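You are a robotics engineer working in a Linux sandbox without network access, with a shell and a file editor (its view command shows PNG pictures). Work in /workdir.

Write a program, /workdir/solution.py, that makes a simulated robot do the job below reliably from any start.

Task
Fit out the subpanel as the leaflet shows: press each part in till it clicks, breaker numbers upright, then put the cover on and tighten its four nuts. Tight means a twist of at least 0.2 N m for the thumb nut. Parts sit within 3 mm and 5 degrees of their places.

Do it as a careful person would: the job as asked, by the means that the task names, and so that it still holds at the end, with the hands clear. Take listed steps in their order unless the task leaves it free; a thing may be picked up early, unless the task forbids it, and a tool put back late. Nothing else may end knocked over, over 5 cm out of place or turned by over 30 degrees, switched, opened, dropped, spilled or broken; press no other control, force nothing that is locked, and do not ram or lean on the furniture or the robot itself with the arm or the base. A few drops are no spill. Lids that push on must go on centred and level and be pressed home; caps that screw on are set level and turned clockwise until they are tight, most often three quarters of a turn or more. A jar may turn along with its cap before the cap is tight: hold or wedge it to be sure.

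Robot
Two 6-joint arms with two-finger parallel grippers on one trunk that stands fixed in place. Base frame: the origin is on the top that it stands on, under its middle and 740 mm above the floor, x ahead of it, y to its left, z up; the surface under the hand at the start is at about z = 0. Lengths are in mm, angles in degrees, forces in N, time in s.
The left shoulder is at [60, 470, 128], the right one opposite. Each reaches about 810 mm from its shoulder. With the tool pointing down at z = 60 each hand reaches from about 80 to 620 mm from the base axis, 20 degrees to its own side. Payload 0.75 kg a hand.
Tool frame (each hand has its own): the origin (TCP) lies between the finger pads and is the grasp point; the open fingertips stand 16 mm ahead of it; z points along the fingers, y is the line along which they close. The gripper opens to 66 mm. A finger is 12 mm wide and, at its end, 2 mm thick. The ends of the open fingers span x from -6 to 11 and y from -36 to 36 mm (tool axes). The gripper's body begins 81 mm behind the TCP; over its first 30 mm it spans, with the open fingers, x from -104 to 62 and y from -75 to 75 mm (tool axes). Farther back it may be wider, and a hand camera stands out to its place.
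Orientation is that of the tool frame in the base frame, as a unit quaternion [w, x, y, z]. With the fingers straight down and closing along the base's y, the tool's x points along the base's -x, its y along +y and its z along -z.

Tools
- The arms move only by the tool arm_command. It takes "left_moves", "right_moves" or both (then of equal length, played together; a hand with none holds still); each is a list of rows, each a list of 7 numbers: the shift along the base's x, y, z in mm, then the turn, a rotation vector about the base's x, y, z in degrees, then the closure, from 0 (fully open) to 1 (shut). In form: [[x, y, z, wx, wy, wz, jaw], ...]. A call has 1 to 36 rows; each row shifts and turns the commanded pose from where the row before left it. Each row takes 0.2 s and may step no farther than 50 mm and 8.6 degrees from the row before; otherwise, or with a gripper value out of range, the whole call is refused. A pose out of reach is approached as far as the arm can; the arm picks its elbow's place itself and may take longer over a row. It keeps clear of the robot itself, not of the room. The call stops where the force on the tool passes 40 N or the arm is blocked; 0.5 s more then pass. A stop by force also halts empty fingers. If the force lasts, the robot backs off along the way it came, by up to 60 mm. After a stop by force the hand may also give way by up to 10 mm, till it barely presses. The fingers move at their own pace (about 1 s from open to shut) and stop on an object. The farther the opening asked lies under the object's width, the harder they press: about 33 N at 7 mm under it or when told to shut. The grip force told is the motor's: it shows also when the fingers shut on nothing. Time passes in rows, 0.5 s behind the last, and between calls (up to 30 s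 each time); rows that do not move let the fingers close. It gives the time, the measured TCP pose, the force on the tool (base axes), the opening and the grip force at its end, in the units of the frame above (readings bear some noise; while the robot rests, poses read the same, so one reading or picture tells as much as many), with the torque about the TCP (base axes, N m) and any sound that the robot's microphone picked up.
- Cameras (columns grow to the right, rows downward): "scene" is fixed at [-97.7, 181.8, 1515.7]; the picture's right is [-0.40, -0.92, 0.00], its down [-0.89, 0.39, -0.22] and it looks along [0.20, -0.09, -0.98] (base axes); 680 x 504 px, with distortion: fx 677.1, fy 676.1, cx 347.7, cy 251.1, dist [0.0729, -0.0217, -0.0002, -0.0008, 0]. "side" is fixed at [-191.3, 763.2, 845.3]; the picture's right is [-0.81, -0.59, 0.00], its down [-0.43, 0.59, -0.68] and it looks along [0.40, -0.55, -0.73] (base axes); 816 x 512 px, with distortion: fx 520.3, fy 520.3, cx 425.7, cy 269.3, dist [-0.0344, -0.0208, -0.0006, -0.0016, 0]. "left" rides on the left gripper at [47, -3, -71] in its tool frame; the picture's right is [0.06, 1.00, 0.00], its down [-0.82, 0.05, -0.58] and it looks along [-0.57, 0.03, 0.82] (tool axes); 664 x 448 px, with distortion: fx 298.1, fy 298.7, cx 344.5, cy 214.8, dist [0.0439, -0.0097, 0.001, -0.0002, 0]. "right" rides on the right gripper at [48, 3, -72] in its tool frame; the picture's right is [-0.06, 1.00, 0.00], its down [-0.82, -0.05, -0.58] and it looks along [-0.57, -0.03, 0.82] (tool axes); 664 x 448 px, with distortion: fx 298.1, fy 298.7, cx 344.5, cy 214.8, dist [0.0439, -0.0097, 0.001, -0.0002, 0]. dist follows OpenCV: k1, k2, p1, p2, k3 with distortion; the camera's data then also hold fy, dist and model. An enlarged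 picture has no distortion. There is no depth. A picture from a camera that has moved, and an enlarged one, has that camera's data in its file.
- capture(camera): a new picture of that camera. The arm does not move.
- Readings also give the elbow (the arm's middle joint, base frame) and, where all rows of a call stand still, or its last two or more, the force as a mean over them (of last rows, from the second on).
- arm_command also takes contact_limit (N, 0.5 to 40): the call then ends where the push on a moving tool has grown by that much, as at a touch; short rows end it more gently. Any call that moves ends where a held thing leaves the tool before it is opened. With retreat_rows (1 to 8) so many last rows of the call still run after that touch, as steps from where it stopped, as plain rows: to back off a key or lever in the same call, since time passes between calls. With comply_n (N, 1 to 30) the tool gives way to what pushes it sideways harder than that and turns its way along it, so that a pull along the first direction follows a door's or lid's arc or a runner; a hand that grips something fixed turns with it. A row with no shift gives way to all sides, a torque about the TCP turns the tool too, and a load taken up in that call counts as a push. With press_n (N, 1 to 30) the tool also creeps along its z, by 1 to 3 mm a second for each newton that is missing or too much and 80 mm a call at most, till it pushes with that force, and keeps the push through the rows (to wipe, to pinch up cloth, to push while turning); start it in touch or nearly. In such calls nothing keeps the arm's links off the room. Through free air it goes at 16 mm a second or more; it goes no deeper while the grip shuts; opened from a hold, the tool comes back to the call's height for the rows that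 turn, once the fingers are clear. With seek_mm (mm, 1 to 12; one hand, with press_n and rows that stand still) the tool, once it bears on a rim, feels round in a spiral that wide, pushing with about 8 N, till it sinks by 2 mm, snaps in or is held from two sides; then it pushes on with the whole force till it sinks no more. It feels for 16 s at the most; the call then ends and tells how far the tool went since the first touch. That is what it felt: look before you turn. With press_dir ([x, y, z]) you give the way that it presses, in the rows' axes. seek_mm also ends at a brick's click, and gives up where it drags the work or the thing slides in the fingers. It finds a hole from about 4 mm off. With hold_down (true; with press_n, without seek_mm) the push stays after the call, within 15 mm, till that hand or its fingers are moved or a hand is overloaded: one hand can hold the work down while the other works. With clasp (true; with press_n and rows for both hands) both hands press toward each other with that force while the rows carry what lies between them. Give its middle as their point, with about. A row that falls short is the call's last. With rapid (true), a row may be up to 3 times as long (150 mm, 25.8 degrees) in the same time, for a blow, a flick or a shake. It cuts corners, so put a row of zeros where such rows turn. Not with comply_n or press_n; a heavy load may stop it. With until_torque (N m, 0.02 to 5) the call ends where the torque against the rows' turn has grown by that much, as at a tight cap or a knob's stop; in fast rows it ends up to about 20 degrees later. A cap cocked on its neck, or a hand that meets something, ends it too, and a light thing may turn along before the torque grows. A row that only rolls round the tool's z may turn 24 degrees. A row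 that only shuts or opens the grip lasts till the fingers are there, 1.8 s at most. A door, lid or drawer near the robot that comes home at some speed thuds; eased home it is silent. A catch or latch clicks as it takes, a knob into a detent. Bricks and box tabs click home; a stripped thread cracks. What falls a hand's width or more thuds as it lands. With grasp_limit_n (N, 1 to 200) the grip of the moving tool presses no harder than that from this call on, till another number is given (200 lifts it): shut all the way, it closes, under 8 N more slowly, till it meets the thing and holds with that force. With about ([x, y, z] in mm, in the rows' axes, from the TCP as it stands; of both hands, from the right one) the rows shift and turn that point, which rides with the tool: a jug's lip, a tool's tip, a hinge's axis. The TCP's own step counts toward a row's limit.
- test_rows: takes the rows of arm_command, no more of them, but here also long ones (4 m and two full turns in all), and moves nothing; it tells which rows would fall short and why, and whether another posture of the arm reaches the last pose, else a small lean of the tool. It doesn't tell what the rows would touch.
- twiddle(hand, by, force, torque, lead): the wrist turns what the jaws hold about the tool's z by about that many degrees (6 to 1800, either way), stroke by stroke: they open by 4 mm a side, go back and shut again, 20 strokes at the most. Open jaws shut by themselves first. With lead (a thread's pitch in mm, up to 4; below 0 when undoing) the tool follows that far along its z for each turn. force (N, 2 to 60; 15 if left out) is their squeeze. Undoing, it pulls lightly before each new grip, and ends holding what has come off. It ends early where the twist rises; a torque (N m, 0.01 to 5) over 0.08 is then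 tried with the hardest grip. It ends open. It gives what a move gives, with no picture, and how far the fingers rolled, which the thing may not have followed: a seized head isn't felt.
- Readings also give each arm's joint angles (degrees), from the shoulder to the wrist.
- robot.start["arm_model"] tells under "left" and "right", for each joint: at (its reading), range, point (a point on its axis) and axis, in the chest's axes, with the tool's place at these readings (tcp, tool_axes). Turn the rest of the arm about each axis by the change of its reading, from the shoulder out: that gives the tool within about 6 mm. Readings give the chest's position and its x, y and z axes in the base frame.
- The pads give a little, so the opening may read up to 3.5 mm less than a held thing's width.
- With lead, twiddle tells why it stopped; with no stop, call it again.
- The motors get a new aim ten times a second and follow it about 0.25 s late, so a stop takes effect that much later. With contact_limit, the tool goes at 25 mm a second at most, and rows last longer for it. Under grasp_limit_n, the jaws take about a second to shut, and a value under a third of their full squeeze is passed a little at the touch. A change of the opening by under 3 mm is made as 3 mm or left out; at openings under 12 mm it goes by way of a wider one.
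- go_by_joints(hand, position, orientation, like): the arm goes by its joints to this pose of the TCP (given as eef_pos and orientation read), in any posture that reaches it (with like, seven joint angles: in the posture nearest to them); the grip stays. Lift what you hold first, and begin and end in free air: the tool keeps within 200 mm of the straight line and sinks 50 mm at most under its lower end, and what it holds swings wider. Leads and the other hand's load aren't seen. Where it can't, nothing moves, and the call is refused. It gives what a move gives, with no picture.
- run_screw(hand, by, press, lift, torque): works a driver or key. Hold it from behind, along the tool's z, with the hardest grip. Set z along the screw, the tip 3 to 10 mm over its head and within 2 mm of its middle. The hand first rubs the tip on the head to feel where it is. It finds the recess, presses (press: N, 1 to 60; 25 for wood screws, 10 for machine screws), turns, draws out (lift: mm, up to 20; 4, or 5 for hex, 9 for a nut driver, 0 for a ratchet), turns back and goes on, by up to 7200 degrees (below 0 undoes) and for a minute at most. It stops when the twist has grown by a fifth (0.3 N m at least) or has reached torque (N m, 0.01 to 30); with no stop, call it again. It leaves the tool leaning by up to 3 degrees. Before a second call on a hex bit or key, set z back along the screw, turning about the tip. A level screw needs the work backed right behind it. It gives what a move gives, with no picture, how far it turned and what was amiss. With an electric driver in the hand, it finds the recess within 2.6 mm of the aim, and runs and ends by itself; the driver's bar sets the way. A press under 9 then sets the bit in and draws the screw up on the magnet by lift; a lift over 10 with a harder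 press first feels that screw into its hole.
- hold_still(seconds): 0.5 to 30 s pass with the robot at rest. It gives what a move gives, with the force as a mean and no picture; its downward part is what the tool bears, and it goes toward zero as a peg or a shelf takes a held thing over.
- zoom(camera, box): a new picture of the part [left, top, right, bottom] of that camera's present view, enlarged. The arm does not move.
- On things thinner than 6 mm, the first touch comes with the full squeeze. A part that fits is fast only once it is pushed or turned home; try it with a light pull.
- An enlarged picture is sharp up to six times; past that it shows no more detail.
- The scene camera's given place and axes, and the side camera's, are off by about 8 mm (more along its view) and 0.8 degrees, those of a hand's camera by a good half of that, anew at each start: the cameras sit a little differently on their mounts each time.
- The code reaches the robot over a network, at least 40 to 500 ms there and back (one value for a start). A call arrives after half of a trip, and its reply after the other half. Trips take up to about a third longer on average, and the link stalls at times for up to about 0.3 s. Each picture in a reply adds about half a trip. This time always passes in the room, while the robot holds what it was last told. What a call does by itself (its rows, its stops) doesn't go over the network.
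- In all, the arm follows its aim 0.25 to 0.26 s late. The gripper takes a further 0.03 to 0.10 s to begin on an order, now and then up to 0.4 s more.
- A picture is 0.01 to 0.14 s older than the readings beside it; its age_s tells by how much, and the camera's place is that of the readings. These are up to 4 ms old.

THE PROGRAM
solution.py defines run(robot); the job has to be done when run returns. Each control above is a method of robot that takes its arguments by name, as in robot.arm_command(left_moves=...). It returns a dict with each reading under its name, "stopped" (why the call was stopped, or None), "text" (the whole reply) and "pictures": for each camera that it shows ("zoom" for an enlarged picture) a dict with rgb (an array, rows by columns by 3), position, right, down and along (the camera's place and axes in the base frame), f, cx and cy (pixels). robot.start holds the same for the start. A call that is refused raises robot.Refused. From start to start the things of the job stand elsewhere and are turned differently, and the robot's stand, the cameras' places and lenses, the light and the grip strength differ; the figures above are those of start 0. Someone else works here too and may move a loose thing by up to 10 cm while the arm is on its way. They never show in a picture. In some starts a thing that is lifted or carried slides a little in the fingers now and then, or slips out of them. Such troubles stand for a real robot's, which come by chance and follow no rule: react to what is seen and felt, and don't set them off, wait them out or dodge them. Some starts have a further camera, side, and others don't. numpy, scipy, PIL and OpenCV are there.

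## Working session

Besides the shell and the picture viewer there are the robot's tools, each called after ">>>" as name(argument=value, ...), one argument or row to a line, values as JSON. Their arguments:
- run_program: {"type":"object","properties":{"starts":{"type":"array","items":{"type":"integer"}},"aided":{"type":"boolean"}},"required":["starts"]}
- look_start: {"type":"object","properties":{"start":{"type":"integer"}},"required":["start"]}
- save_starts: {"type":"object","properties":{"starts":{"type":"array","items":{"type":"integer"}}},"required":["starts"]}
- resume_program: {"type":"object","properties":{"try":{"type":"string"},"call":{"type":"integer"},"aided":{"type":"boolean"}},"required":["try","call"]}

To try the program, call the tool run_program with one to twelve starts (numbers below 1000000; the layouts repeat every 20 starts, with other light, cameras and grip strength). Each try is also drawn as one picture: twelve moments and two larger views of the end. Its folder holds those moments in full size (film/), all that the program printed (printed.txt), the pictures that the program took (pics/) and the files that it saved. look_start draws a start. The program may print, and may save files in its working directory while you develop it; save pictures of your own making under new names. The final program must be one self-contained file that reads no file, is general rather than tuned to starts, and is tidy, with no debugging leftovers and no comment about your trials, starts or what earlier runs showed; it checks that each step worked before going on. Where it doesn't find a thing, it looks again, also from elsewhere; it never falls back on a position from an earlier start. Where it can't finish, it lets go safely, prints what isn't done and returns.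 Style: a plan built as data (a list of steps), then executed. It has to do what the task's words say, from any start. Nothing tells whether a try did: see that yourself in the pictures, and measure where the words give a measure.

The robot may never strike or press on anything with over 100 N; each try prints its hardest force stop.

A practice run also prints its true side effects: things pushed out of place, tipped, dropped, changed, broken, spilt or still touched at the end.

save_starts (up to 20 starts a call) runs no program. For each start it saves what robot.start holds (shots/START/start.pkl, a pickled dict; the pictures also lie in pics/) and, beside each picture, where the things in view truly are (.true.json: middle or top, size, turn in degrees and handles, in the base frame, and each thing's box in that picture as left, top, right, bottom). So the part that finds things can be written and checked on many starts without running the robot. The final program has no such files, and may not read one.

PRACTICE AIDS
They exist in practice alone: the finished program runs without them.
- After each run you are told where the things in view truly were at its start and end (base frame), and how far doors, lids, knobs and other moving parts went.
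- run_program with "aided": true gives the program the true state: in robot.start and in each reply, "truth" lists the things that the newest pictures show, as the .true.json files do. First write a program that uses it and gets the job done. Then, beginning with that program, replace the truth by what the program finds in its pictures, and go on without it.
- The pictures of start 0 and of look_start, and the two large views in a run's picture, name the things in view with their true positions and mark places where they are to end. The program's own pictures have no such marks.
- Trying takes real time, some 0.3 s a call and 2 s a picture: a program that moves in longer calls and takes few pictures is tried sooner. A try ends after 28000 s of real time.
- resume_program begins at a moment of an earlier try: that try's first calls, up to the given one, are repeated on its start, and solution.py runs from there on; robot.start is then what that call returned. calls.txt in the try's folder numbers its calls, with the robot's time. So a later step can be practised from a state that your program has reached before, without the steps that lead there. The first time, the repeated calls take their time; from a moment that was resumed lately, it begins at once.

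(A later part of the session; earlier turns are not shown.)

```bash
cd /workdir; wc -l src/*.py; cat src/e_ways.py
```

```text
    20 src/a0_head.py
   399 src/a_geo.py
   117 src/b_models.py
     5 src/build.py
   313 src/c_find.py
   371 src/d_arm.py
   220 src/e_ways.py
   638 src/f_job.py
    49 src/z_plan.py
  2132 total


# ---------------------------------------------------------------- ways to hold and carry

TILTS = (0, 8, 16, 24, 34, 45)
WAYS = [(False, 0), (False, 8), (False, 16), (True, 0), (True, 8), (False, 24), (True, 16), (True, 24),
        (False, 34), (True, 34), (False, 45), (True, 45)]  # by way of the table or not, and the last tilt; best first


def fallen(T):
    """0 for a thing that is upright, 1 for one on its side, 2 for one upside down."""
    return int(T[2, 2] < 0.7) + int(T[2, 2] < -0.7)


@dataclass(eq=False)
class Thing:
    kind: Kind
    pose: np.ndarray
    fitted: bool = False
    lost: bool = False
    searches: int = 0  # that were in vain

    @property
    def middle(self):
        return apply(self.pose, self.kind.shape.centre)

    def take_place(self, T):
        """Moves level, as it lies, to the place and turn of that pose."""
        twins = [T @ level(0, 0, spin) for spin in np.arange(0, 360, self.kind.period or 2)]
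        yaw = min((gap(self.pose, twin)[3:] for twin in twins), key=np.linalg.norm)[2]
        self.pose = level(*apply(T, self.kind.shape.centre)[:2], yaw, self.middle[2]) @ pose(-self.middle) @ self.pose

    @property
    def stands(self):
        return self.pose[2, 2] > 0.988 and self.pose[2, 3] < 3


@dataclass
class Hold:
    """A way in which an arm holds a thing that has the given pose: grasp is the tool's pose in the thing's frame."""
    arm: Arm
    pose: np.ndarray
    grasp: np.ndarray
    width: float
    slack: float  # how much wider than that the fingers open
    cost: float = 0.0

    @property
    def tool(self):
        return self.pose @ self.grasp

    @property
    def opening(self):
        return min(self.width + self.slack, OPEN)


def fitting_grasp(kind, spin, tilt):
    """The grasp with which a thing is fitted, turned by spin and tilted about the closing line."""
    height = kind.grip + 4 * np.cos(np.radians(tilt)) + 6 * abs(np.sin(np.radians(tilt)))
    return level(kind.handle, 0, 90 + spin, height) @ DOWN @ pose(rotation=turn(0, tilt, 0)) @ pose(-PADS)


@lru_cache(None)
def all_grasps(kind):
    """Every grasp at the kind's pinches in which the fingers touch it nowhere else: (grasp, width)."""
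    grasps = []
    for (axis, width, middle), angle, flip in product(kind.pinches, range(0, 360, 10), (0, 180)):
        R = np.roll(np.eye(3), axis - 1, 0) @ turn(0, angle, 0) @ turn(0, 0, flip)
        depth = 5 if kind.period or axis < 2 else kind.shape.size[0] / 2 - 3.5  # the tips reach past a bore
        grasp = pose(middle, R) @ pose((-3.5, 0, depth - TIP))
        if kind.shape.distance(apply(grasp, finger_shape(round(width + 2)).points)) > 0:
            spins = range(0, 180, 15) if axis < 2 and not kind.period else (0,)
            grasps += [(level(0, 0, spin) @ grasp, width) for spin in spins]
    return grasps


def stances(grasp):
    """The tilts of the tool at which a thing in this grasp can be set down, and how far it then has to settle."""
    axis = grasp[2] if abs(grasp[2, 1]) < 0.7 else grasp[0]
    tilts = [(90 * k - np.degrees(np.arctan2(axis[0], axis[2])) + 180) % 360 - 180 for k in range(4)]
    return [(tilt - settle * np.sign(tilt), settle) for tilt in tilts for settle in (0, 6, 12) if 0 <= abs(tilt) - settle < 53]


def room(tool, opening, others, tips=True):
    """How far the hand, with or without its fingertips, stays from the table and the other things."""
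    points = hand_points(round(opening))
    points = apply(tool, points if tips else points[points[:, 2] < 5])
    near = [(shape, T) for shape, T in others
            if np.linalg.norm(points - apply(T, shape.centre), axis=1).min() < shape.radius + 15]
    return min([points[:, 2].min() + 6, *(shape.distance(apply(inv(T), points)) for shape, T in near)])


class Ways:
    """The ways in which the arms can hold and carry one thing among the others."""

    def __init__(self, thing, arms, others, misses):
        self.thing, self.kind, self.arms, self.others, self.misses = thing, thing.kind, arms, others, misses

    def rated(self, hold):
        """Whether the hold is in reach and has room; sets its cost."""
        arm, tool = hold.arm, hold.tool
        swings = (-35, 35) if self.kind is NUT and hold.pose[2, 3] > RIM + 3 else (0,)
        span = max(arm.chain.span(hold.pose @ level(0, 0, swing) @ hold.grasp) for swing in swings)
        if span > Chain.STRETCH or (spare := room(tool, hold.opening, self.others)) < 1.5 or (q := arm.joints(tool)) is None:
            return False
        raised = shifted(tool, 0, 0, 140)
        if tool[2, 2] > -0.9 and arm.joints(arm.leaned(raised)) is None or room(raised, hold.opening, self.others) < 0:
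            return False
        above = room(shifted(tool, 0, 0, 9), hold.opening, self.others)
        missed = sum(np.abs(gap(tool, other)).max() < 12 for other in self.misses)
        hold.cost += 0.3 * max(12 - spare, 0) + max(12 - above, 0) + 0.1 * max(span - 570, 0) + (q[5] / 120) ** 2 + 3 * missed
        return True

    def holds(self, arm, place, tilt, slack):
        """The best hold with this tilt on the upright thing at that place, for each grasp that symmetry keeps apart."""
        kind, best = self.kind, {}
        for spin in np.arange(0, 360, 180 if kind.period else 15):
            key = spin if kind.period == 360 else 0
            hold = Hold(arm, place @ level(0, 0, spin - key), fitting_grasp(kind, key, tilt), kind.width, slack)
            if self.rated(hold):
                best[key] = min(hold, best.get(key, hold), key=lambda choice: choice.cost)
        return best

    def carry(self, arm, start, end, tilt):
        """The best pair of holds, at the start and at the end, with which this arm can carry the thing, or None."""
        ends = self.holds(arm, end, tilt, 8)
        starts = self.holds(arm, start, tilt, 16) if ends else {}
        return min(((starts[key], ends[key]) for key in starts if key in ends), key=cost_of, default=None)

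    @cached_property
    def clearance(self):
        """A map of how far each place of the worktop is from its border and the other things."""
        relief = Relief(self.others, WORKTOP)
        free = np.pad(relief.heights[1:-1, 1:-1] == 0, 1).astype(np.uint8)
        relief.heights = -relief.CELL * cv2.distanceTransform(free, cv2.DIST_L2, 5)
        return relief

    def free_places(self, arms, rest, yaws, roomy, apart):
        """Poses of the thing on the table, turned from the pose rest, that are clear of the rest; the best first."""
        spots = np.mgrid[80:520:12, -500:580:12, 0:1].reshape(3, -1).T
        spans = np.max([np.linalg.norm((spots - arm.chain.shoulder)[:, :2], axis=1) for arm in arms], 0)
        spots, spans, places = spots[spans < 640], spans[spans < 640], []
        for yaw in yaws:
            shadow = apply(level(0, 0, yaw) @ rest, self.kind.shape.skin[0][::4]) * (1, 1, 0)
            spare = -self.clearance.lift(spots[:, None] + shadow)
            costs = np.abs(spans - 400).clip(50) + 0.15 * np.linalg.norm(spots - self.thing.pose[:3, 3], axis=1)
            costs = np.where(spare > 16, costs + 2 * np.maximum(roomy - spare, 0), np.inf)
            for _ in range(max(24 // len(yaws), 5)):
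                best = costs.argmin()
                places += [(costs[best], *spots[best, :2], yaw)] if np.isfinite(costs[best]) else []
                costs[np.linalg.norm(spots - spots[best], axis=1) < apart] = np.inf
        return [level(*place) @ rest for _, *place in sorted(places)]

    def relay(self, tilt, finishers, goal):
        """A carry to a place on the table from which one of the finishers (arm, tilt) takes the thing to the goal."""
        starts = [(min(hold.cost for hold in holds.values()), arm, signed) for arm in self.arms for signed in {tilt, -tilt}
                  if (holds := self.holds(arm, self.thing.pose, signed, 16))]
        for (_, arm, signed), (last, last_tilt) in product(sorted(starts, key=lambda start: start[0]), finishers):
            places = self.free_places((arm, last), np.eye(4), range(0, 360, 45) if self.kind.period else (0,), 50, 20)
            pairs = ((cost_of(pair) + cost_of(rest), pair) for place in places
                     if (pair := self.carry(arm, self.thing.pose, place, signed))
                     and (rest := self.carry(last, place, goal, last_tilt)))
            if pairs := list(islice(pairs, 4)):
                return min(pairs, key=lambda choice: choice[0])[1]
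        return None

    def landings(self, hold, tilt):
        """The holds in which the arm, with the tool at this tilt, sets the thing down on a free place; the best first."""
        shape, held = self.kind.shape, DOWN @ pose(rotation=turn(0, tilt, 0)) @ inv(hold.grasp)
        rest = shifted(held, *-apply(held, shape.centre)[:2], -apply(held, shape.points)[:, 2].min())
        if apply(rest @ hold.grasp, hand_points(round(hold.opening)))[:, 2].min() < 2:
            return []
        places = self.free_places([hold.arm], rest, range(0, 360, 30), 50 if self.kind is COVER else 110, 70)
        ends = [Hold(hold.arm, place, hold.grasp, hold.width, hold.slack, 0.04 * rank) for rank, place in enumerate(places)]
        return sorted(filter(self.rated, ends), key=lambda end: end.cost + abs(end.arm.joints(end.tool)[3]) / 20)

    def righting(self, start, must_turn=False, slack=12):
        """The first of the carries that get the thing from the pose start to stand upright on a free place, or None."""
        plans = []
        for (grasp, width), arm in product(all_grasps(self.kind), self.arms):
            hold, tool = Hold(arm, start, grasp, width, slack), start @ grasp
            lean = np.degrees(np.arccos(np.clip(-tool[2, 2], -1, 1)))
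            if lean < 53 and abs(tool[2, 1]) < 0.72:
                lever = np.linalg.norm(apply(grasp, PADS) - self.kind.shape.centre)
                hold.cost = (lean / 40) ** 2 + 8 * tool[2, 1] ** 2 + lever / 40 + max(width - 52, 0) / 4
                turns = [((tilt / 40) ** 2 + settle / 8 + 6 * left, tilt, left) for tilt, settle in stances(grasp)
                         if (left := fallen(DOWN @ pose(rotation=turn(0, tilt, 0)) @ inv(grasp))) <= fallen(start) - must_turn]
                if turns and self.rated(hold):
                    fingers = apply(tool, finger_shape(round(hold.opening)).points[::2])
                    spare = min(self.kind.shape.distance(apply(inv(start), fingers + (0, 0, up))) for up in (0, 8, 16))
                    hold.cost += 0.8 * max(4 - spare, 0)
                    plans += [(hold.cost + cost, hold, tilt, left) for cost, tilt, left in turns]
        pairs = ((hold, end, left) for _, hold, tilt, left in sorted(plans, key=lambda plan: plan[0])[:60]
                 for end in self.landings(hold, tilt)[:3 if must_turn else 14])
        return next(((hold, end) for hold, end, left in islice(pairs, 4 if must_turn else 40)
                     if not left or self.righting(end.pose, True)), None)


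def cost_of(holds):
    return sum(hold.cost for hold in holds)


def route(candidates, goal):
    """The next carry that brings one of several like things toward the goal: the thing, the holds at the start
    and at the end, and whether that end is the goal. What no arm can carry all the way goes by way of the table."""
    first = candidates[0]
    finishers = lru_cache(None)(lambda size: [(arm, tilt) for arm in first.arms for tilt in {size, -size}
                                              if first.holds(arm, goal, tilt, 8)])
    for by_table, size in WAYS:
        if by_table:
            hops = (([(ways.thing, pair) for ways in candidates if (pair := ways.relay(tilt, finishers(size), goal))]
                     for tilt in TILTS) if finishers(size) and first.kind is not COVER else ())
            hops = next(filter(None, hops), [])
        else:
            hops = [(ways.thing, pair) for ways in candidates for arm, tilt in finishers(size)
                    if (pair := ways.carry(arm, ways.thing.pose, goal, tilt))]
        if hops:
            thing, pair = min(hops, key=lambda hop: cost_of(hop[1]))
            return thing, *pair, not by_table
    return None
```

```bash
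cd /workdir; cat src/d_arm.py; cat src/z_plan.py
```

```text
# ---------------------------------------------------------------- the arms

DOWN = pose(rotation=np.diag([-1.0, 1.0, -1.0]))
OPEN, TIP = 66.0, 16.0
PADS = np.array([2.0, 0, TIP - 4])  # where the fingers hold a thing, in the tool frame
FINGER = (48, 48, 50)
GRAIN = np.repeat([0.1, 0.01], 3)  # of a row's numbers; what rounding drops is carried over to the next row
STIFFNESS = np.array([1.4, 4.7, 4.4, 0.9, 1.3, 0.42])  # N m for a degree by which a joint trails its command


def finger_section(z, opening, side):
    """The four corners of a finger's cross-section at z along the tool."""
    back = TIP - z
    return [(x, side * (opening / 2 + 0.078 * back + y), z)
            for y in (0, min(1.5 + 0.274 * back, 22)) for x in (-1.4 - 0.319 * back, 8.5 + 0.226 * back + 7 * (z < -43))]


@lru_cache(64)
def finger_shape(opening):
    spans = ((TIP, -28, 1), (-28, -40, 0), (-40, -46, 0), (-46, -70, 0))
    return Shape([(np.array(finger_section(a, opening, side) + finger_section(b, opening, side)), FINGER, weight)
                  for side in (1, -1) for a, b, weight in spans], spacing=2.0)


@lru_cache(64)
def hand_points(opening):
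    """Points on the outside of the fingers, their rail, the gripper's body, the wrist and the camera, in the tool frame."""
    sections = np.array([finger_section(z, opening, side) for z in np.r_[TIP:-75:-7] for side in (1, -1)])
    fingers = np.vstack([sections.reshape(-1, 3), (sections[:, 0::2] + sections[:, 1::2]).reshape(-1, 3) / 2])
    body = [np.mgrid[-36:36:3j, -74:74:7j, -77:-110:2j], np.mgrid[-102:58:7j, -28:28:3j, -77:-170:3j],
            np.mgrid[-45:45:3j, -45:45:3j, -200:-260:2j], np.mgrid[60:61, -20:20:3j, -62:-61]]
    return np.vstack([fingers, *(block.reshape(3, -1).T for block in body)])


class Chain:
    """The kinematics of one arm."""

    STRETCH = 598.0

    def __init__(self, model, chest):
        self.real = [j for j, axis in enumerate(model["axis"]) if np.any(axis)]
        self.axes, self.points = unit(np.array(model["axis"])[self.real]), np.array(model["point"])[self.real]
        self.rest, self.range = np.array(model["at"])[self.real], np.array(model["range"])[self.real]
        self.chest, self.tool = chest, pose(model["tcp"], square(model["tool_axes"]))
        self.shoulder, self.wrist = apply(chest, self.points[1]), apply(inv(self.tool), self.points[4])

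    def forward(self, q):
        """The tool's pose, and how it shifts and turns for a degree of each joint."""
        T, axes, points = self.chest, [], []
        turns = Rotation.from_rotvec(self.axes * (q - self.rest)[:, None], degrees=True).as_matrix()
        for axis, point, R in zip(self.axes, self.points, turns):
            axes.append(T[:3, :3] @ axis)
            points.append(apply(T, point))
            T = T @ pose(point - R @ point, R)
        T = T @ self.tool
        return T, np.c_[np.radians(np.cross(axes, T[:3, 3] - np.array(points))), axes].T

    def solve(self, goal, q):
        for _ in range(20):
            T, J = self.forward(q)
            miss = gap(T, goal)
            if np.abs(miss).max() < 0.005:
                break
            step = np.linalg.solve(J.T @ J + 1e-3 * np.eye(6), J.T @ miss)
            q = q + step * min(1, 25 / np.abs(step).max())
        return q

    def span(self, goal):
        return np.linalg.norm(apply(goal, self.wrist) - self.shoulder)

    def joints(self, goal):
        """Joint angles for a pose with the elbow up and the wrist bent, or None if it is out of reach."""
        if not 170 < self.span(goal) <= self.STRETCH:
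            return None
        now, then = self.points[4] - self.points[1], apply(goal, self.wrist) - self.shoulder
        swing = np.degrees(np.arctan2(then[1], then[0]) - np.arctan2(now[1], now[0])) * self.axes[0, 2]
        q = np.array([self.rest[0] + swing, 20, 80, 0, 80, 0])
        T, J = self.forward(q)
        q[5] = gap(T, goal)[3:] @ J[3:, 5]
        q = (self.solve(goal, q) + 180) % 360 - 180
        inside = np.all(q > self.range[:, 0] + 4) and np.all(q < self.range[:, 1] - 4) and abs(q[3]) < 90 and q[4] > 18
        return q if inside and np.abs(gap(self.forward(q)[0], goal)).max() < 0.1 else None

    def leaned(self, goal, about, least):
        """The pose, leaning back to the shoulder about a point of the tool as far as it has to for the arm to reach."""
        across, pivot = unit(np.cross(goal[:3, 3] - self.shoulder, (0, 0, 1))), apply(goal, about)
        leans = (pose(pivot, turn(across * a)) @ pose(-pivot) @ goal for a in np.arange(least, 55, 0.5))
        return next((T for T in leans if self.span(T) <= self.STRETCH), goal)


class Failed(Exception):
    """A move or a step did not work."""


class Arm:
    """One arm. Its true joint angles are its readings plus offsets. Friction keeps each joint behind its
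    command by a lead of sag + drag while it moves up and sag - drag while it moves down; both are learnt."""

    def __init__(self, robot, side):
        start = robot.start
        self.robot, self.side, self.sign = robot, side, 1 if side == "left" else -1
        self.chain = Chain(start["arm_model"][side], pose(start["chest position"], square(start["chest axes"])))
        self.q, self.opening, self.jaw = self.chain.rest, start[side + "_grip_width"], OPEN
        self.offsets, self.base, self.residue, self.tints = np.zeros(6), np.eye(4), np.zeros(6), []
        self.told_mount = inv(self.chain.forward(self.q)[0]) @ Picture(start["pictures"][side]).place
        self.mount = self.seen_mount = self.told_mount
        self.aim, self.aim_known, self.reply, self.clicks, self.holding = self.q, False, start, 0, 0.0
        self.leads = np.array([[0, 0.25], [-0.95, 0.6], [-0.5, 0.45], [0, 0.1], [0, 0.15], [0, 0.25]], float)
        self.doubt = np.tile(np.diag([0.3, 0.1]) ** 2, (6, 1, 1))

    def placed(self, q):
        """The true pose of the tool at these readings."""
        return self.base @ self.chain.forward(q + self.offsets)[0]

    @property
    def tool(self):
        return self.placed(self.q)

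    def joints(self, goal):
        """The readings at which the tool truly has this pose, or None."""
        q = self.chain.joints(inv(self.base) @ goal)
        return None if q is None else q - self.offsets

    def leaned(self, goal, about=(0, 0, 0), least=0):
        return self.base @ self.chain.leaned(inv(self.base) @ goal, about, least)

    def needed(self, goal):
        """The readings for a pose, which leans and rolls if the arm gets there no other way."""
        for least, roll in product(range(0, 50, 4), (0, 8, -8)):
            if (q := self.joints(self.leaned(goal @ level(0, 0, roll), least=least))) is not None:
                return q
        raise Failed(f"the {self.side} arm can't reach {goal[:3, 3].round()}")

    def near(self, goal, q):
        """The readings for a pose, or a leaning one if that is too far, that lie nearest to q."""
        return self.chain.solve(inv(self.base) @ self.leaned(goal), q + self.offsets) - self.offsets

    def load(self, q):
        """Sag and drag of the shoulder grow with the reach."""
        return np.array([1, abs(self.chain.forward(q)[1][2, 1]) / 7, 1, 1, 1, 1])

    def lead(self, q, direction=0):
        return self.load(q) * (self.leads[:, 0] + self.leads[:, 1] * direction)

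    def rates(self, point):
        """How a point that rides with the tool shifts and turns for a degree of each joint."""
        J = self.chain.forward(self.q + self.offsets)[1]
        J[:3] += np.radians(np.cross(J[3:].T, self.tool[:3, :3] @ point)).T
        return J

    @property
    def force(self):
        return np.array(self.reply.get(self.side + "_mean force", self.reply[self.side + "_force"]))

    def listen(self, reply):
        """Counts the parts that snap in, less those that pop out again."""
        heard = " ".join(line for line in reply["text"].splitlines() if line.startswith("heard"))
        self.clicks += heard.count("snap") - heard.count("pop")
        return reply

    def read(self, reply):
        self.reply, self.opening = self.listen(reply), reply[self.side + "_grip_width"]
        w, x, y, z = reply[self.side + "_orientation"]
        told = pose(reply[self.side + "_eef_pos"], Rotation.from_quat((x, y, z, w)).as_matrix())
        q = np.array(reply[self.side + "_joint angles"])[self.chain.real]
        T, J = self.chain.forward(q)
        self.q = q + np.linalg.solve(J.T @ J + 2 * np.eye(6), J.T @ gap(T, told))
        return reply

    def look(self):
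        picture = Picture(self.listen(self.robot.capture(camera=self.side))["pictures"][self.side])
        self.q = self.chain.solve(picture.place @ inv(self.told_mount), self.q)
        picture.place, picture.hand = self.tool @ self.mount, [(finger_shape(round(self.opening * 2) / 2), self.tool)]
        self.tints = [*self.tints, picture.tint][:9]
        picture.tint = np.median(self.tints, axis=0)
        return picture

    def call(self, control, **arguments):
        """Runs a control that moves the arm. Returns why it stopped or fell short, or None."""
        try:
            reply = self.read(control(**arguments))
        except self.robot.Refused as refusal:
            self.aim, self.aim_known = self.q + self.lead(self.q), False
            raise Failed(f"the {self.side} arm refuses: {refusal}") from refusal
        stopped = reply["stopped"] or next((line for line in reply["text"].splitlines() if "out of reach" in line), None)
        if stopped:
            self.aim, self.aim_known = self.q + self.lead(self.q), False
        if self.holding and self.opening < self.holding - 4:
            self.holding = 0.0
            raise Failed(f"the {self.side} hand lost what it held")
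        return stopped

    def reset(self, goal):
        """Goes to a pose in free air by a call that also makes the commanded pose known again."""
        q = self.needed(goal)
        T = self.chain.forward(q + self.lead(q))[0]
        x, y, z, w = Rotation.from_matrix(T[:3, :3]).as_quat()
        if not self.call(self.robot.go_by_joints, hand=self.side, position=T[:3, 3].tolist(), orientation=[w, x, y, z],
                         like=self.reply[self.side + "_joint angles"]):
            self.aim, self.aim_known = q + self.lead(q), True
        LOG("reset", self.aim - self.q, gap(goal, self.tool))  #DBG

    def send(self, aims, **options):
        """Plays joint commands, one to a row. Returns why the arm stopped short, or None."""
        for first in range(0, len(aims), 36):
            poses = [self.chain.forward(q)[0] for q in [self.aim, *aims[first:first + 36]]]
            totals = np.cumsum([self.residue, *(gap(a, b) for a, b in zip(poses, poses[1:]))], axis=0)
            sent = np.round(totals / GRAIN) * GRAIN
            self.residue = totals[-1] - sent[-1]
            rows = [[*map(float, step.round(2)), 1 - self.jaw / OPEN] for step in np.diff([0 * GRAIN, *sent[1:]], axis=0)]
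            self.aim = aims[first:first + 36][-1]
            if stopped := self.call(self.robot.arm_command, **{self.side + "_moves": rows}, **options):
                return stopped
        return None

    def learn(self, before, asked):
        """Updates sag and drag from where the joints came to rest after a move."""
        moved, lead, (T, J) = self.q - before, self.aim - self.q, self.chain.forward(self.q)
        if self.chain.span(T) > 565:  # nearly stretched, the elbow may lag with hardly any effect on the tool
            idle = np.linalg.svd(J * np.array([[1], [1], [1], [5], [5], [5]]))[2][-1]
            lead -= idle / idle[2] * (lead - self.lead(self.q, np.sign(asked)))[2]
        lead /= self.load(self.q)
        wander = 0.04 + np.array([0, 0.012, 0.008, 0, 0.003, 0]) * np.abs(moved[1:3]).sum()
        for j in range(6):
            self.doubt[j] += np.diag([wander[j], 0.4 * wander[j]]) ** 2
            h = np.array([1, np.sign(asked[j])])
            surprise, variance = lead[j] - h @ self.leads[j], h @ self.doubt[j] @ h + 0.13 ** 2
            if h[1] and surprise ** 2 < 2 + 9 * variance and (moved[j] * h[1] > 0.12 or surprise * h[1] > 0):
                gain = self.doubt[j] @ h / variance
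                self.leads[j] += gain * surprise
                self.leads[j, 1] = np.clip(self.leads[j, 1], 0.05, 1.5)
                self.doubt[j] -= np.outer(gain, h @ self.doubt[j])

    def follow(self, path, speed=45.0, free=True, spin=7.8, **options):
        """Moves through these readings, at most speed mm and spin degrees a row, and eases into the last.
        free says that nothing should be in the way."""
        before, aims, points = self.q, [], np.array([self.q, *path])
        asked = np.where(np.abs(np.diff(points, axis=0)) > 0.05, np.diff(points, axis=0), 0)
        idle = ~asked.any(0) & (np.abs(points[-1] - self.q) < 0.05)
        fine = np.array([self.aim, *(q + np.where(idle, self.aim - self.q, self.lead(q, np.sign(move)))
                                     for a, b, move in zip(points, points[1:], asked) for q in np.linspace(a, b, 7)[1:])])
        poses = [self.chain.forward(q)[0] for q in fine]
        gaps = np.array([gap(a, b) for a, b in zip(poses, poses[1:])])
        rows = np.maximum(np.linalg.norm(gaps[:, :3], axis=1) / speed, np.linalg.norm(gaps[:, 3:], axis=1) / spin)
        clock = np.r_[0, np.cumsum(rows + 1e-9)]
        ease = [t for t in clock[-1] - np.array([0.55, 0.15]) if t > 0.1] + [clock[-1]]
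        for t in [*np.linspace(0, ease[0], int(np.ceil(ease[0])) + 1)[1:], *ease[1:]]:
            aims.append(np.array([np.interp(t, clock, column) for column in fine.T]))
        stopped = self.send(aims, **options, **({"rapid": True} if spin > 8 else {}))
        if free and stopped:
            raise Failed(stopped)
        if free and self.aim_known:
            self.learn(before, asked[-1])
        return stopped

    def line(self, start, goal):
        """Readings along a straight line between two poses of about the same turn."""
        way = gap(start, goal)
        shares = np.linspace(0, 1, int(np.linalg.norm(way[:3]) / 30) + 2)[1:]
        poses = [pose(start[:3, 3] + s * way[:3], turn(s * way[3:]) @ start[:3, :3]) for s in shares]
        return [self.needed(T) for T in poses]

    def slide(self, goal, **options):
        return self.follow(self.line(self.tool, goal), **options)

    def rise(self, by, **options):
        """Goes straight up into free air."""
        goal = shifted(self.tool, 0, 0, by)
        self.slide(goal, **options)
        if not self.aim_known:
            self.reset(goal)

    def travel(self, goal, height):
        """Goes up to the height, across and down to the goal. In a wide swing it draws the hand in."""
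        here = self.tool
        above = shifted(goal, 0, 0, max(height - goal[2, 3], 0))
        path = self.line(here, shifted(here, 0, 0, height - here[2, 3])) if here[2, 3] < height - 3 else []
        first, last = path[-1] if path else self.q, self.needed(above)
        ends = np.array([self.placed(first)[:3, 3], self.placed(last)[:3, 3]])
        for share in np.linspace(0, 1, int(np.linalg.norm(ends[1] - ends[0]) / 50) + 2)[1:-1]:
            q = first + share * (last - first)
            T = self.placed(q)
            out = (ends[0] + share * (ends[1] - ends[0]) - self.chain.shoulder) * (1, 1, 0)
            drawn = np.clip(np.linalg.norm(out) - 400, 0, 2 * abs(last[0] - first[0])) * np.sin(np.pi * share)
            path.append(self.near(shifted(T, *(-drawn * unit(out))), q))
        self.follow(path + [last] + (self.line(above, goal) if goal[2, 3] < height else []))

    def glide(self, goal, scene, cargo=()):
        """Goes to the goal on a straight course, unhurried, and keeps the hand and these points of the tool's
        frame just clear of the scene on the way."""
        here, last = self.tool, self.needed(goal)
        way = goal[:3, 3] - here[:3, 3]
        shares = np.linspace(0, 1, int(max(np.linalg.norm(way[:2]) / 20, np.abs(last - self.q).max() / 12)) + 2)
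        guesses = self.q + shares[:, None] * (last - self.q)
        stations = [pose(here[:3, 3] + share * way, self.placed(q)[:3, :3]) for share, q in zip(shares, guesses)]
        body = np.vstack([hand_points(round(max(self.opening, self.jaw))), *cargo])
        points = np.array([apply(T, body) for T in stations])
        lifts = np.maximum(Relief(scene, points.reshape(-1, 3), 24).lift(points) + 22, 0)
        lifts = (lifts - 0.8 * np.linalg.norm(way[:2]) * np.abs(shares - shares[:, None])).max(1)
        stations = [shifted(T, 0, 0, lift) for T, lift in zip(stations, lifts)]
        path = self.line(here, stations[0]) if lifts[0] > 1 else []
        path += [self.near(T, q) for T, q in zip(stations[1:], guesses[1:])]
        self.follow(path + (self.line(stations[-1], goal) if lifts[-1] > 1 else []), 22)

    def settle(self, goal, within, point=(0, 0, 0), tries=6):
        """Nudges the joints till a point that rides with the tool is within (shifts and turns) of where the goal
        has it. Joints stick and slip, so each nudge moves only those that are worth the scatter."""
        for attempt in range(tries + 1):
            miss = gap(self.tool @ pose(point), goal @ pose(point)) / within
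            LOG("settle", self.side, miss * within)  #DBG
            if np.abs(miss).max() < 1 or attempt == tries:
                return miss * within
            J, choices = self.rates(point) / np.array(within)[:, None], []
            for chosen in np.array(list(np.ndindex((2,) * 6)), bool)[1:]:
                step = np.zeros(6)
                step[chosen] = np.linalg.lstsq(J[:, chosen], miss, rcond=None)[0]
                scatter = 0.1 + np.maximum(0.2 - np.abs(step), 0) + (0, 0.15 * (step[1] < 0), 0, 0, 0, 0)
                cost = ((miss - J @ step) ** 2).sum() + ((J * scatter)[:, chosen] ** 2).sum() + 0.02 * step @ step
                choices.append((cost, step))
            self.follow([self.q + min(choices, key=lambda choice: choice[0])[1]])

    def push(self, newtons, point, direction=(0, 0, -1)):
        """Presses at a point that rides with the tool, by commanding each joint ahead as far as its share of the
        force bends it. With no force the arm only takes its load off."""
        bend = np.degrees(self.rates(point)[:3].T @ direction) * newtons / 1000 / STIFFNESS
        aim = self.q + self.lead(self.q, np.clip(bend / 0.2, -1, 1)) + bend
        way = gap(self.chain.forward(self.aim)[0], self.chain.forward(aim)[0])
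        return self.send([*np.linspace(self.aim, aim, int(np.linalg.norm(way[:3]) / 8) + 3)[1:], aim, aim, aim])

    def grip(self, opening):
        self.jaw, self.holding = float(np.clip(opening, 0, OPEN)), 0.0
        self.send([self.aim])

    def find_mount(self, backdrops):
        """Finds the camera's true place on the gripper from the open fingers in its picture. The brightest of
        several pictures of them shows them best."""
        picture, tool, shape, trials = copy(self.look()), self.tool, finger_shape(OPEN), []
        picture.rgb, picture.hand = np.max([picture.rgb, *backdrops], 0), []
        for depth in (-12, -6, 0, 6, 12):
            T = sweep(picture, shape, tool @ pose((0, 0, depth)), 45)
            trials.append(fit([picture], shape, pose(T[:3, 3], tool[:3, :3]), (5, 5, 5, 0.5, 0.5, 0.5), (),
                              (20, 14, 8, 5, 3, 3), pose(self.mount[:3, 3]), tool))
        T, score, _ = max(trials, key=lambda trial: trial[1])
        LOG("fingers", self.side, score, six(inv(self.mount) @ inv(T) @ picture.place))  #DBG
        if score < 0.5:
            raise Failed(f"the {self.side} camera does not show the fingers")
        self.mount = self.seen_mount = inv(T) @ picture.place


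def calibrate(arms, views, panel):
    """Sets the arms' joint offsets and camera mounts so that all views of the panel agree; returns its pose.
    A view is (arm, readings, the panel's pose in the camera's frame, the covariance of that pose)."""
    spread = np.tile([1, 1, 1, 2.5, 1.5, 3, 0.6, 0.6, 0.8, 0.4, 0.4, 0.4, 0.7, 0.7, 1, 0.2, 0.2, 0.01], len(arms))
    floor = np.diag([0.15, 0.15, 0.15, 0.05, 0.05, 0.04]) ** 2
    weights = [np.linalg.cholesky(np.linalg.inv(0.25 * covariance + floor)).T for *_, covariance in views]

    def misses(x):
        for arm, values in zip(arms, (x[3:] * spread).reshape(len(arms), -1)):
            arm.offsets, arm.mount = values[:6], arm.seen_mount @ nudge(values[6:12])
            arm.base = pose(arm.chain.shoulder) @ nudge(values[12:]) @ pose(-arm.chain.shoulder)
        back = inv(level(*x[:3]))
        return np.concatenate([x[3:], *(weight @ six(back @ arm.placed(q) @ arm.mount @ T)
                                        for (arm, q, T, _), weight in zip(views, weights))])

    x = np.r_[panel[:2, 3], yaw_of(panel), np.zeros(len(spread))]
    x = least_squares(misses, x, loss="soft_l1", f_scale=2, ftol=1e-4).x
    LOG("calib", x[:3], (x[3:] * spread).reshape(len(arms), -1), np.abs(misses(x)[len(spread):]).reshape(-1, 6).max(1))  #DBG
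    misses(x)
    return level(*x[:3])


# ---------------------------------------------------------------- the plan

@dataclass(eq=False)
class Step:
    name: str
    action: object
    kind: Kind
    seat: np.ndarray  # in the panel's frame
    beside: tuple = (0, 0)  # it comes down at this offset, clear of its neighbour


SINGLES = [RED_BREAKER, BLUE_BREAKER, YELLOW_BREAKER, RED_BREAKER, RED_BREAKER, BLUE_BREAKER]
PLAN = [
    *(Step(f"bushing {i + 1}", Job.press_in, BUSHING, level(*hole, z=5)) for i, hole in enumerate(HOLES)),
    Step("neutral bar", Job.press_in, NEUTRAL_BAR, level(76.2, 86.1, z=FLOOR)),
    Step("ground bar", Job.press_in, GROUND_BAR, level(76.2, -86.1, z=FLOOR)),
    *(Step(f"lug cover {i + 1}", Job.press_in, LUG_COVER, level(*lug, z=FLOOR)) for i, lug in enumerate(LUGS)),
    Step("main breaker in slots 1 and 2", Job.press_in, DOUBLE_BREAKER, level(-5, 3 * SLOT, z=19.5)),
    *(Step(f"{kind.name} in slot {i + 3}", Job.press_in, kind, level(-5, (1.5 - i) * SLOT, z=19.5), (0, -7))
      for i, kind in enumerate(SINGLES)),
    Step("cover", Job.lay_on, COVER, level(0, 0, z=RIM)),
    *(Step(f"thumb nut {i + 1}", Job.screw_on, NUT, level(*stud, z=71.7)) for i, stud in enumerate(STUDS)),
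]


def attempt(job, name, action, tries):
    """Runs an action till it works, letting go after each setback; returns whether it worked."""
    for _ in range(tries):
        try:
            action()
            return True
        except (Failed, ValueError, job.robot.Refused) as reason:
            print(f"{name}: {reason}")
            LOG("FAILED", name, reason)  #DBG
            job.let_go()
            CHECKPOINT(job, "failed", step=name)  #DBG
    return False


def run(robot):
    job, undone = Job(robot), list(PLAN)
    if attempt(job, "getting ready", job.get_ready, 3):
        while undone and attempt(job, undone[0].name, lambda: job.carry_out(undone[0]), 7):
            undone.pop(0)
    for arm in job.arms:
        attempt(job, "taking the hands clear", lambda: job.park(arm), 2)
    print("Not done: " + ", ".join(step.name for step in undone) if undone else "The subpanel is fitted out and closed.")
```

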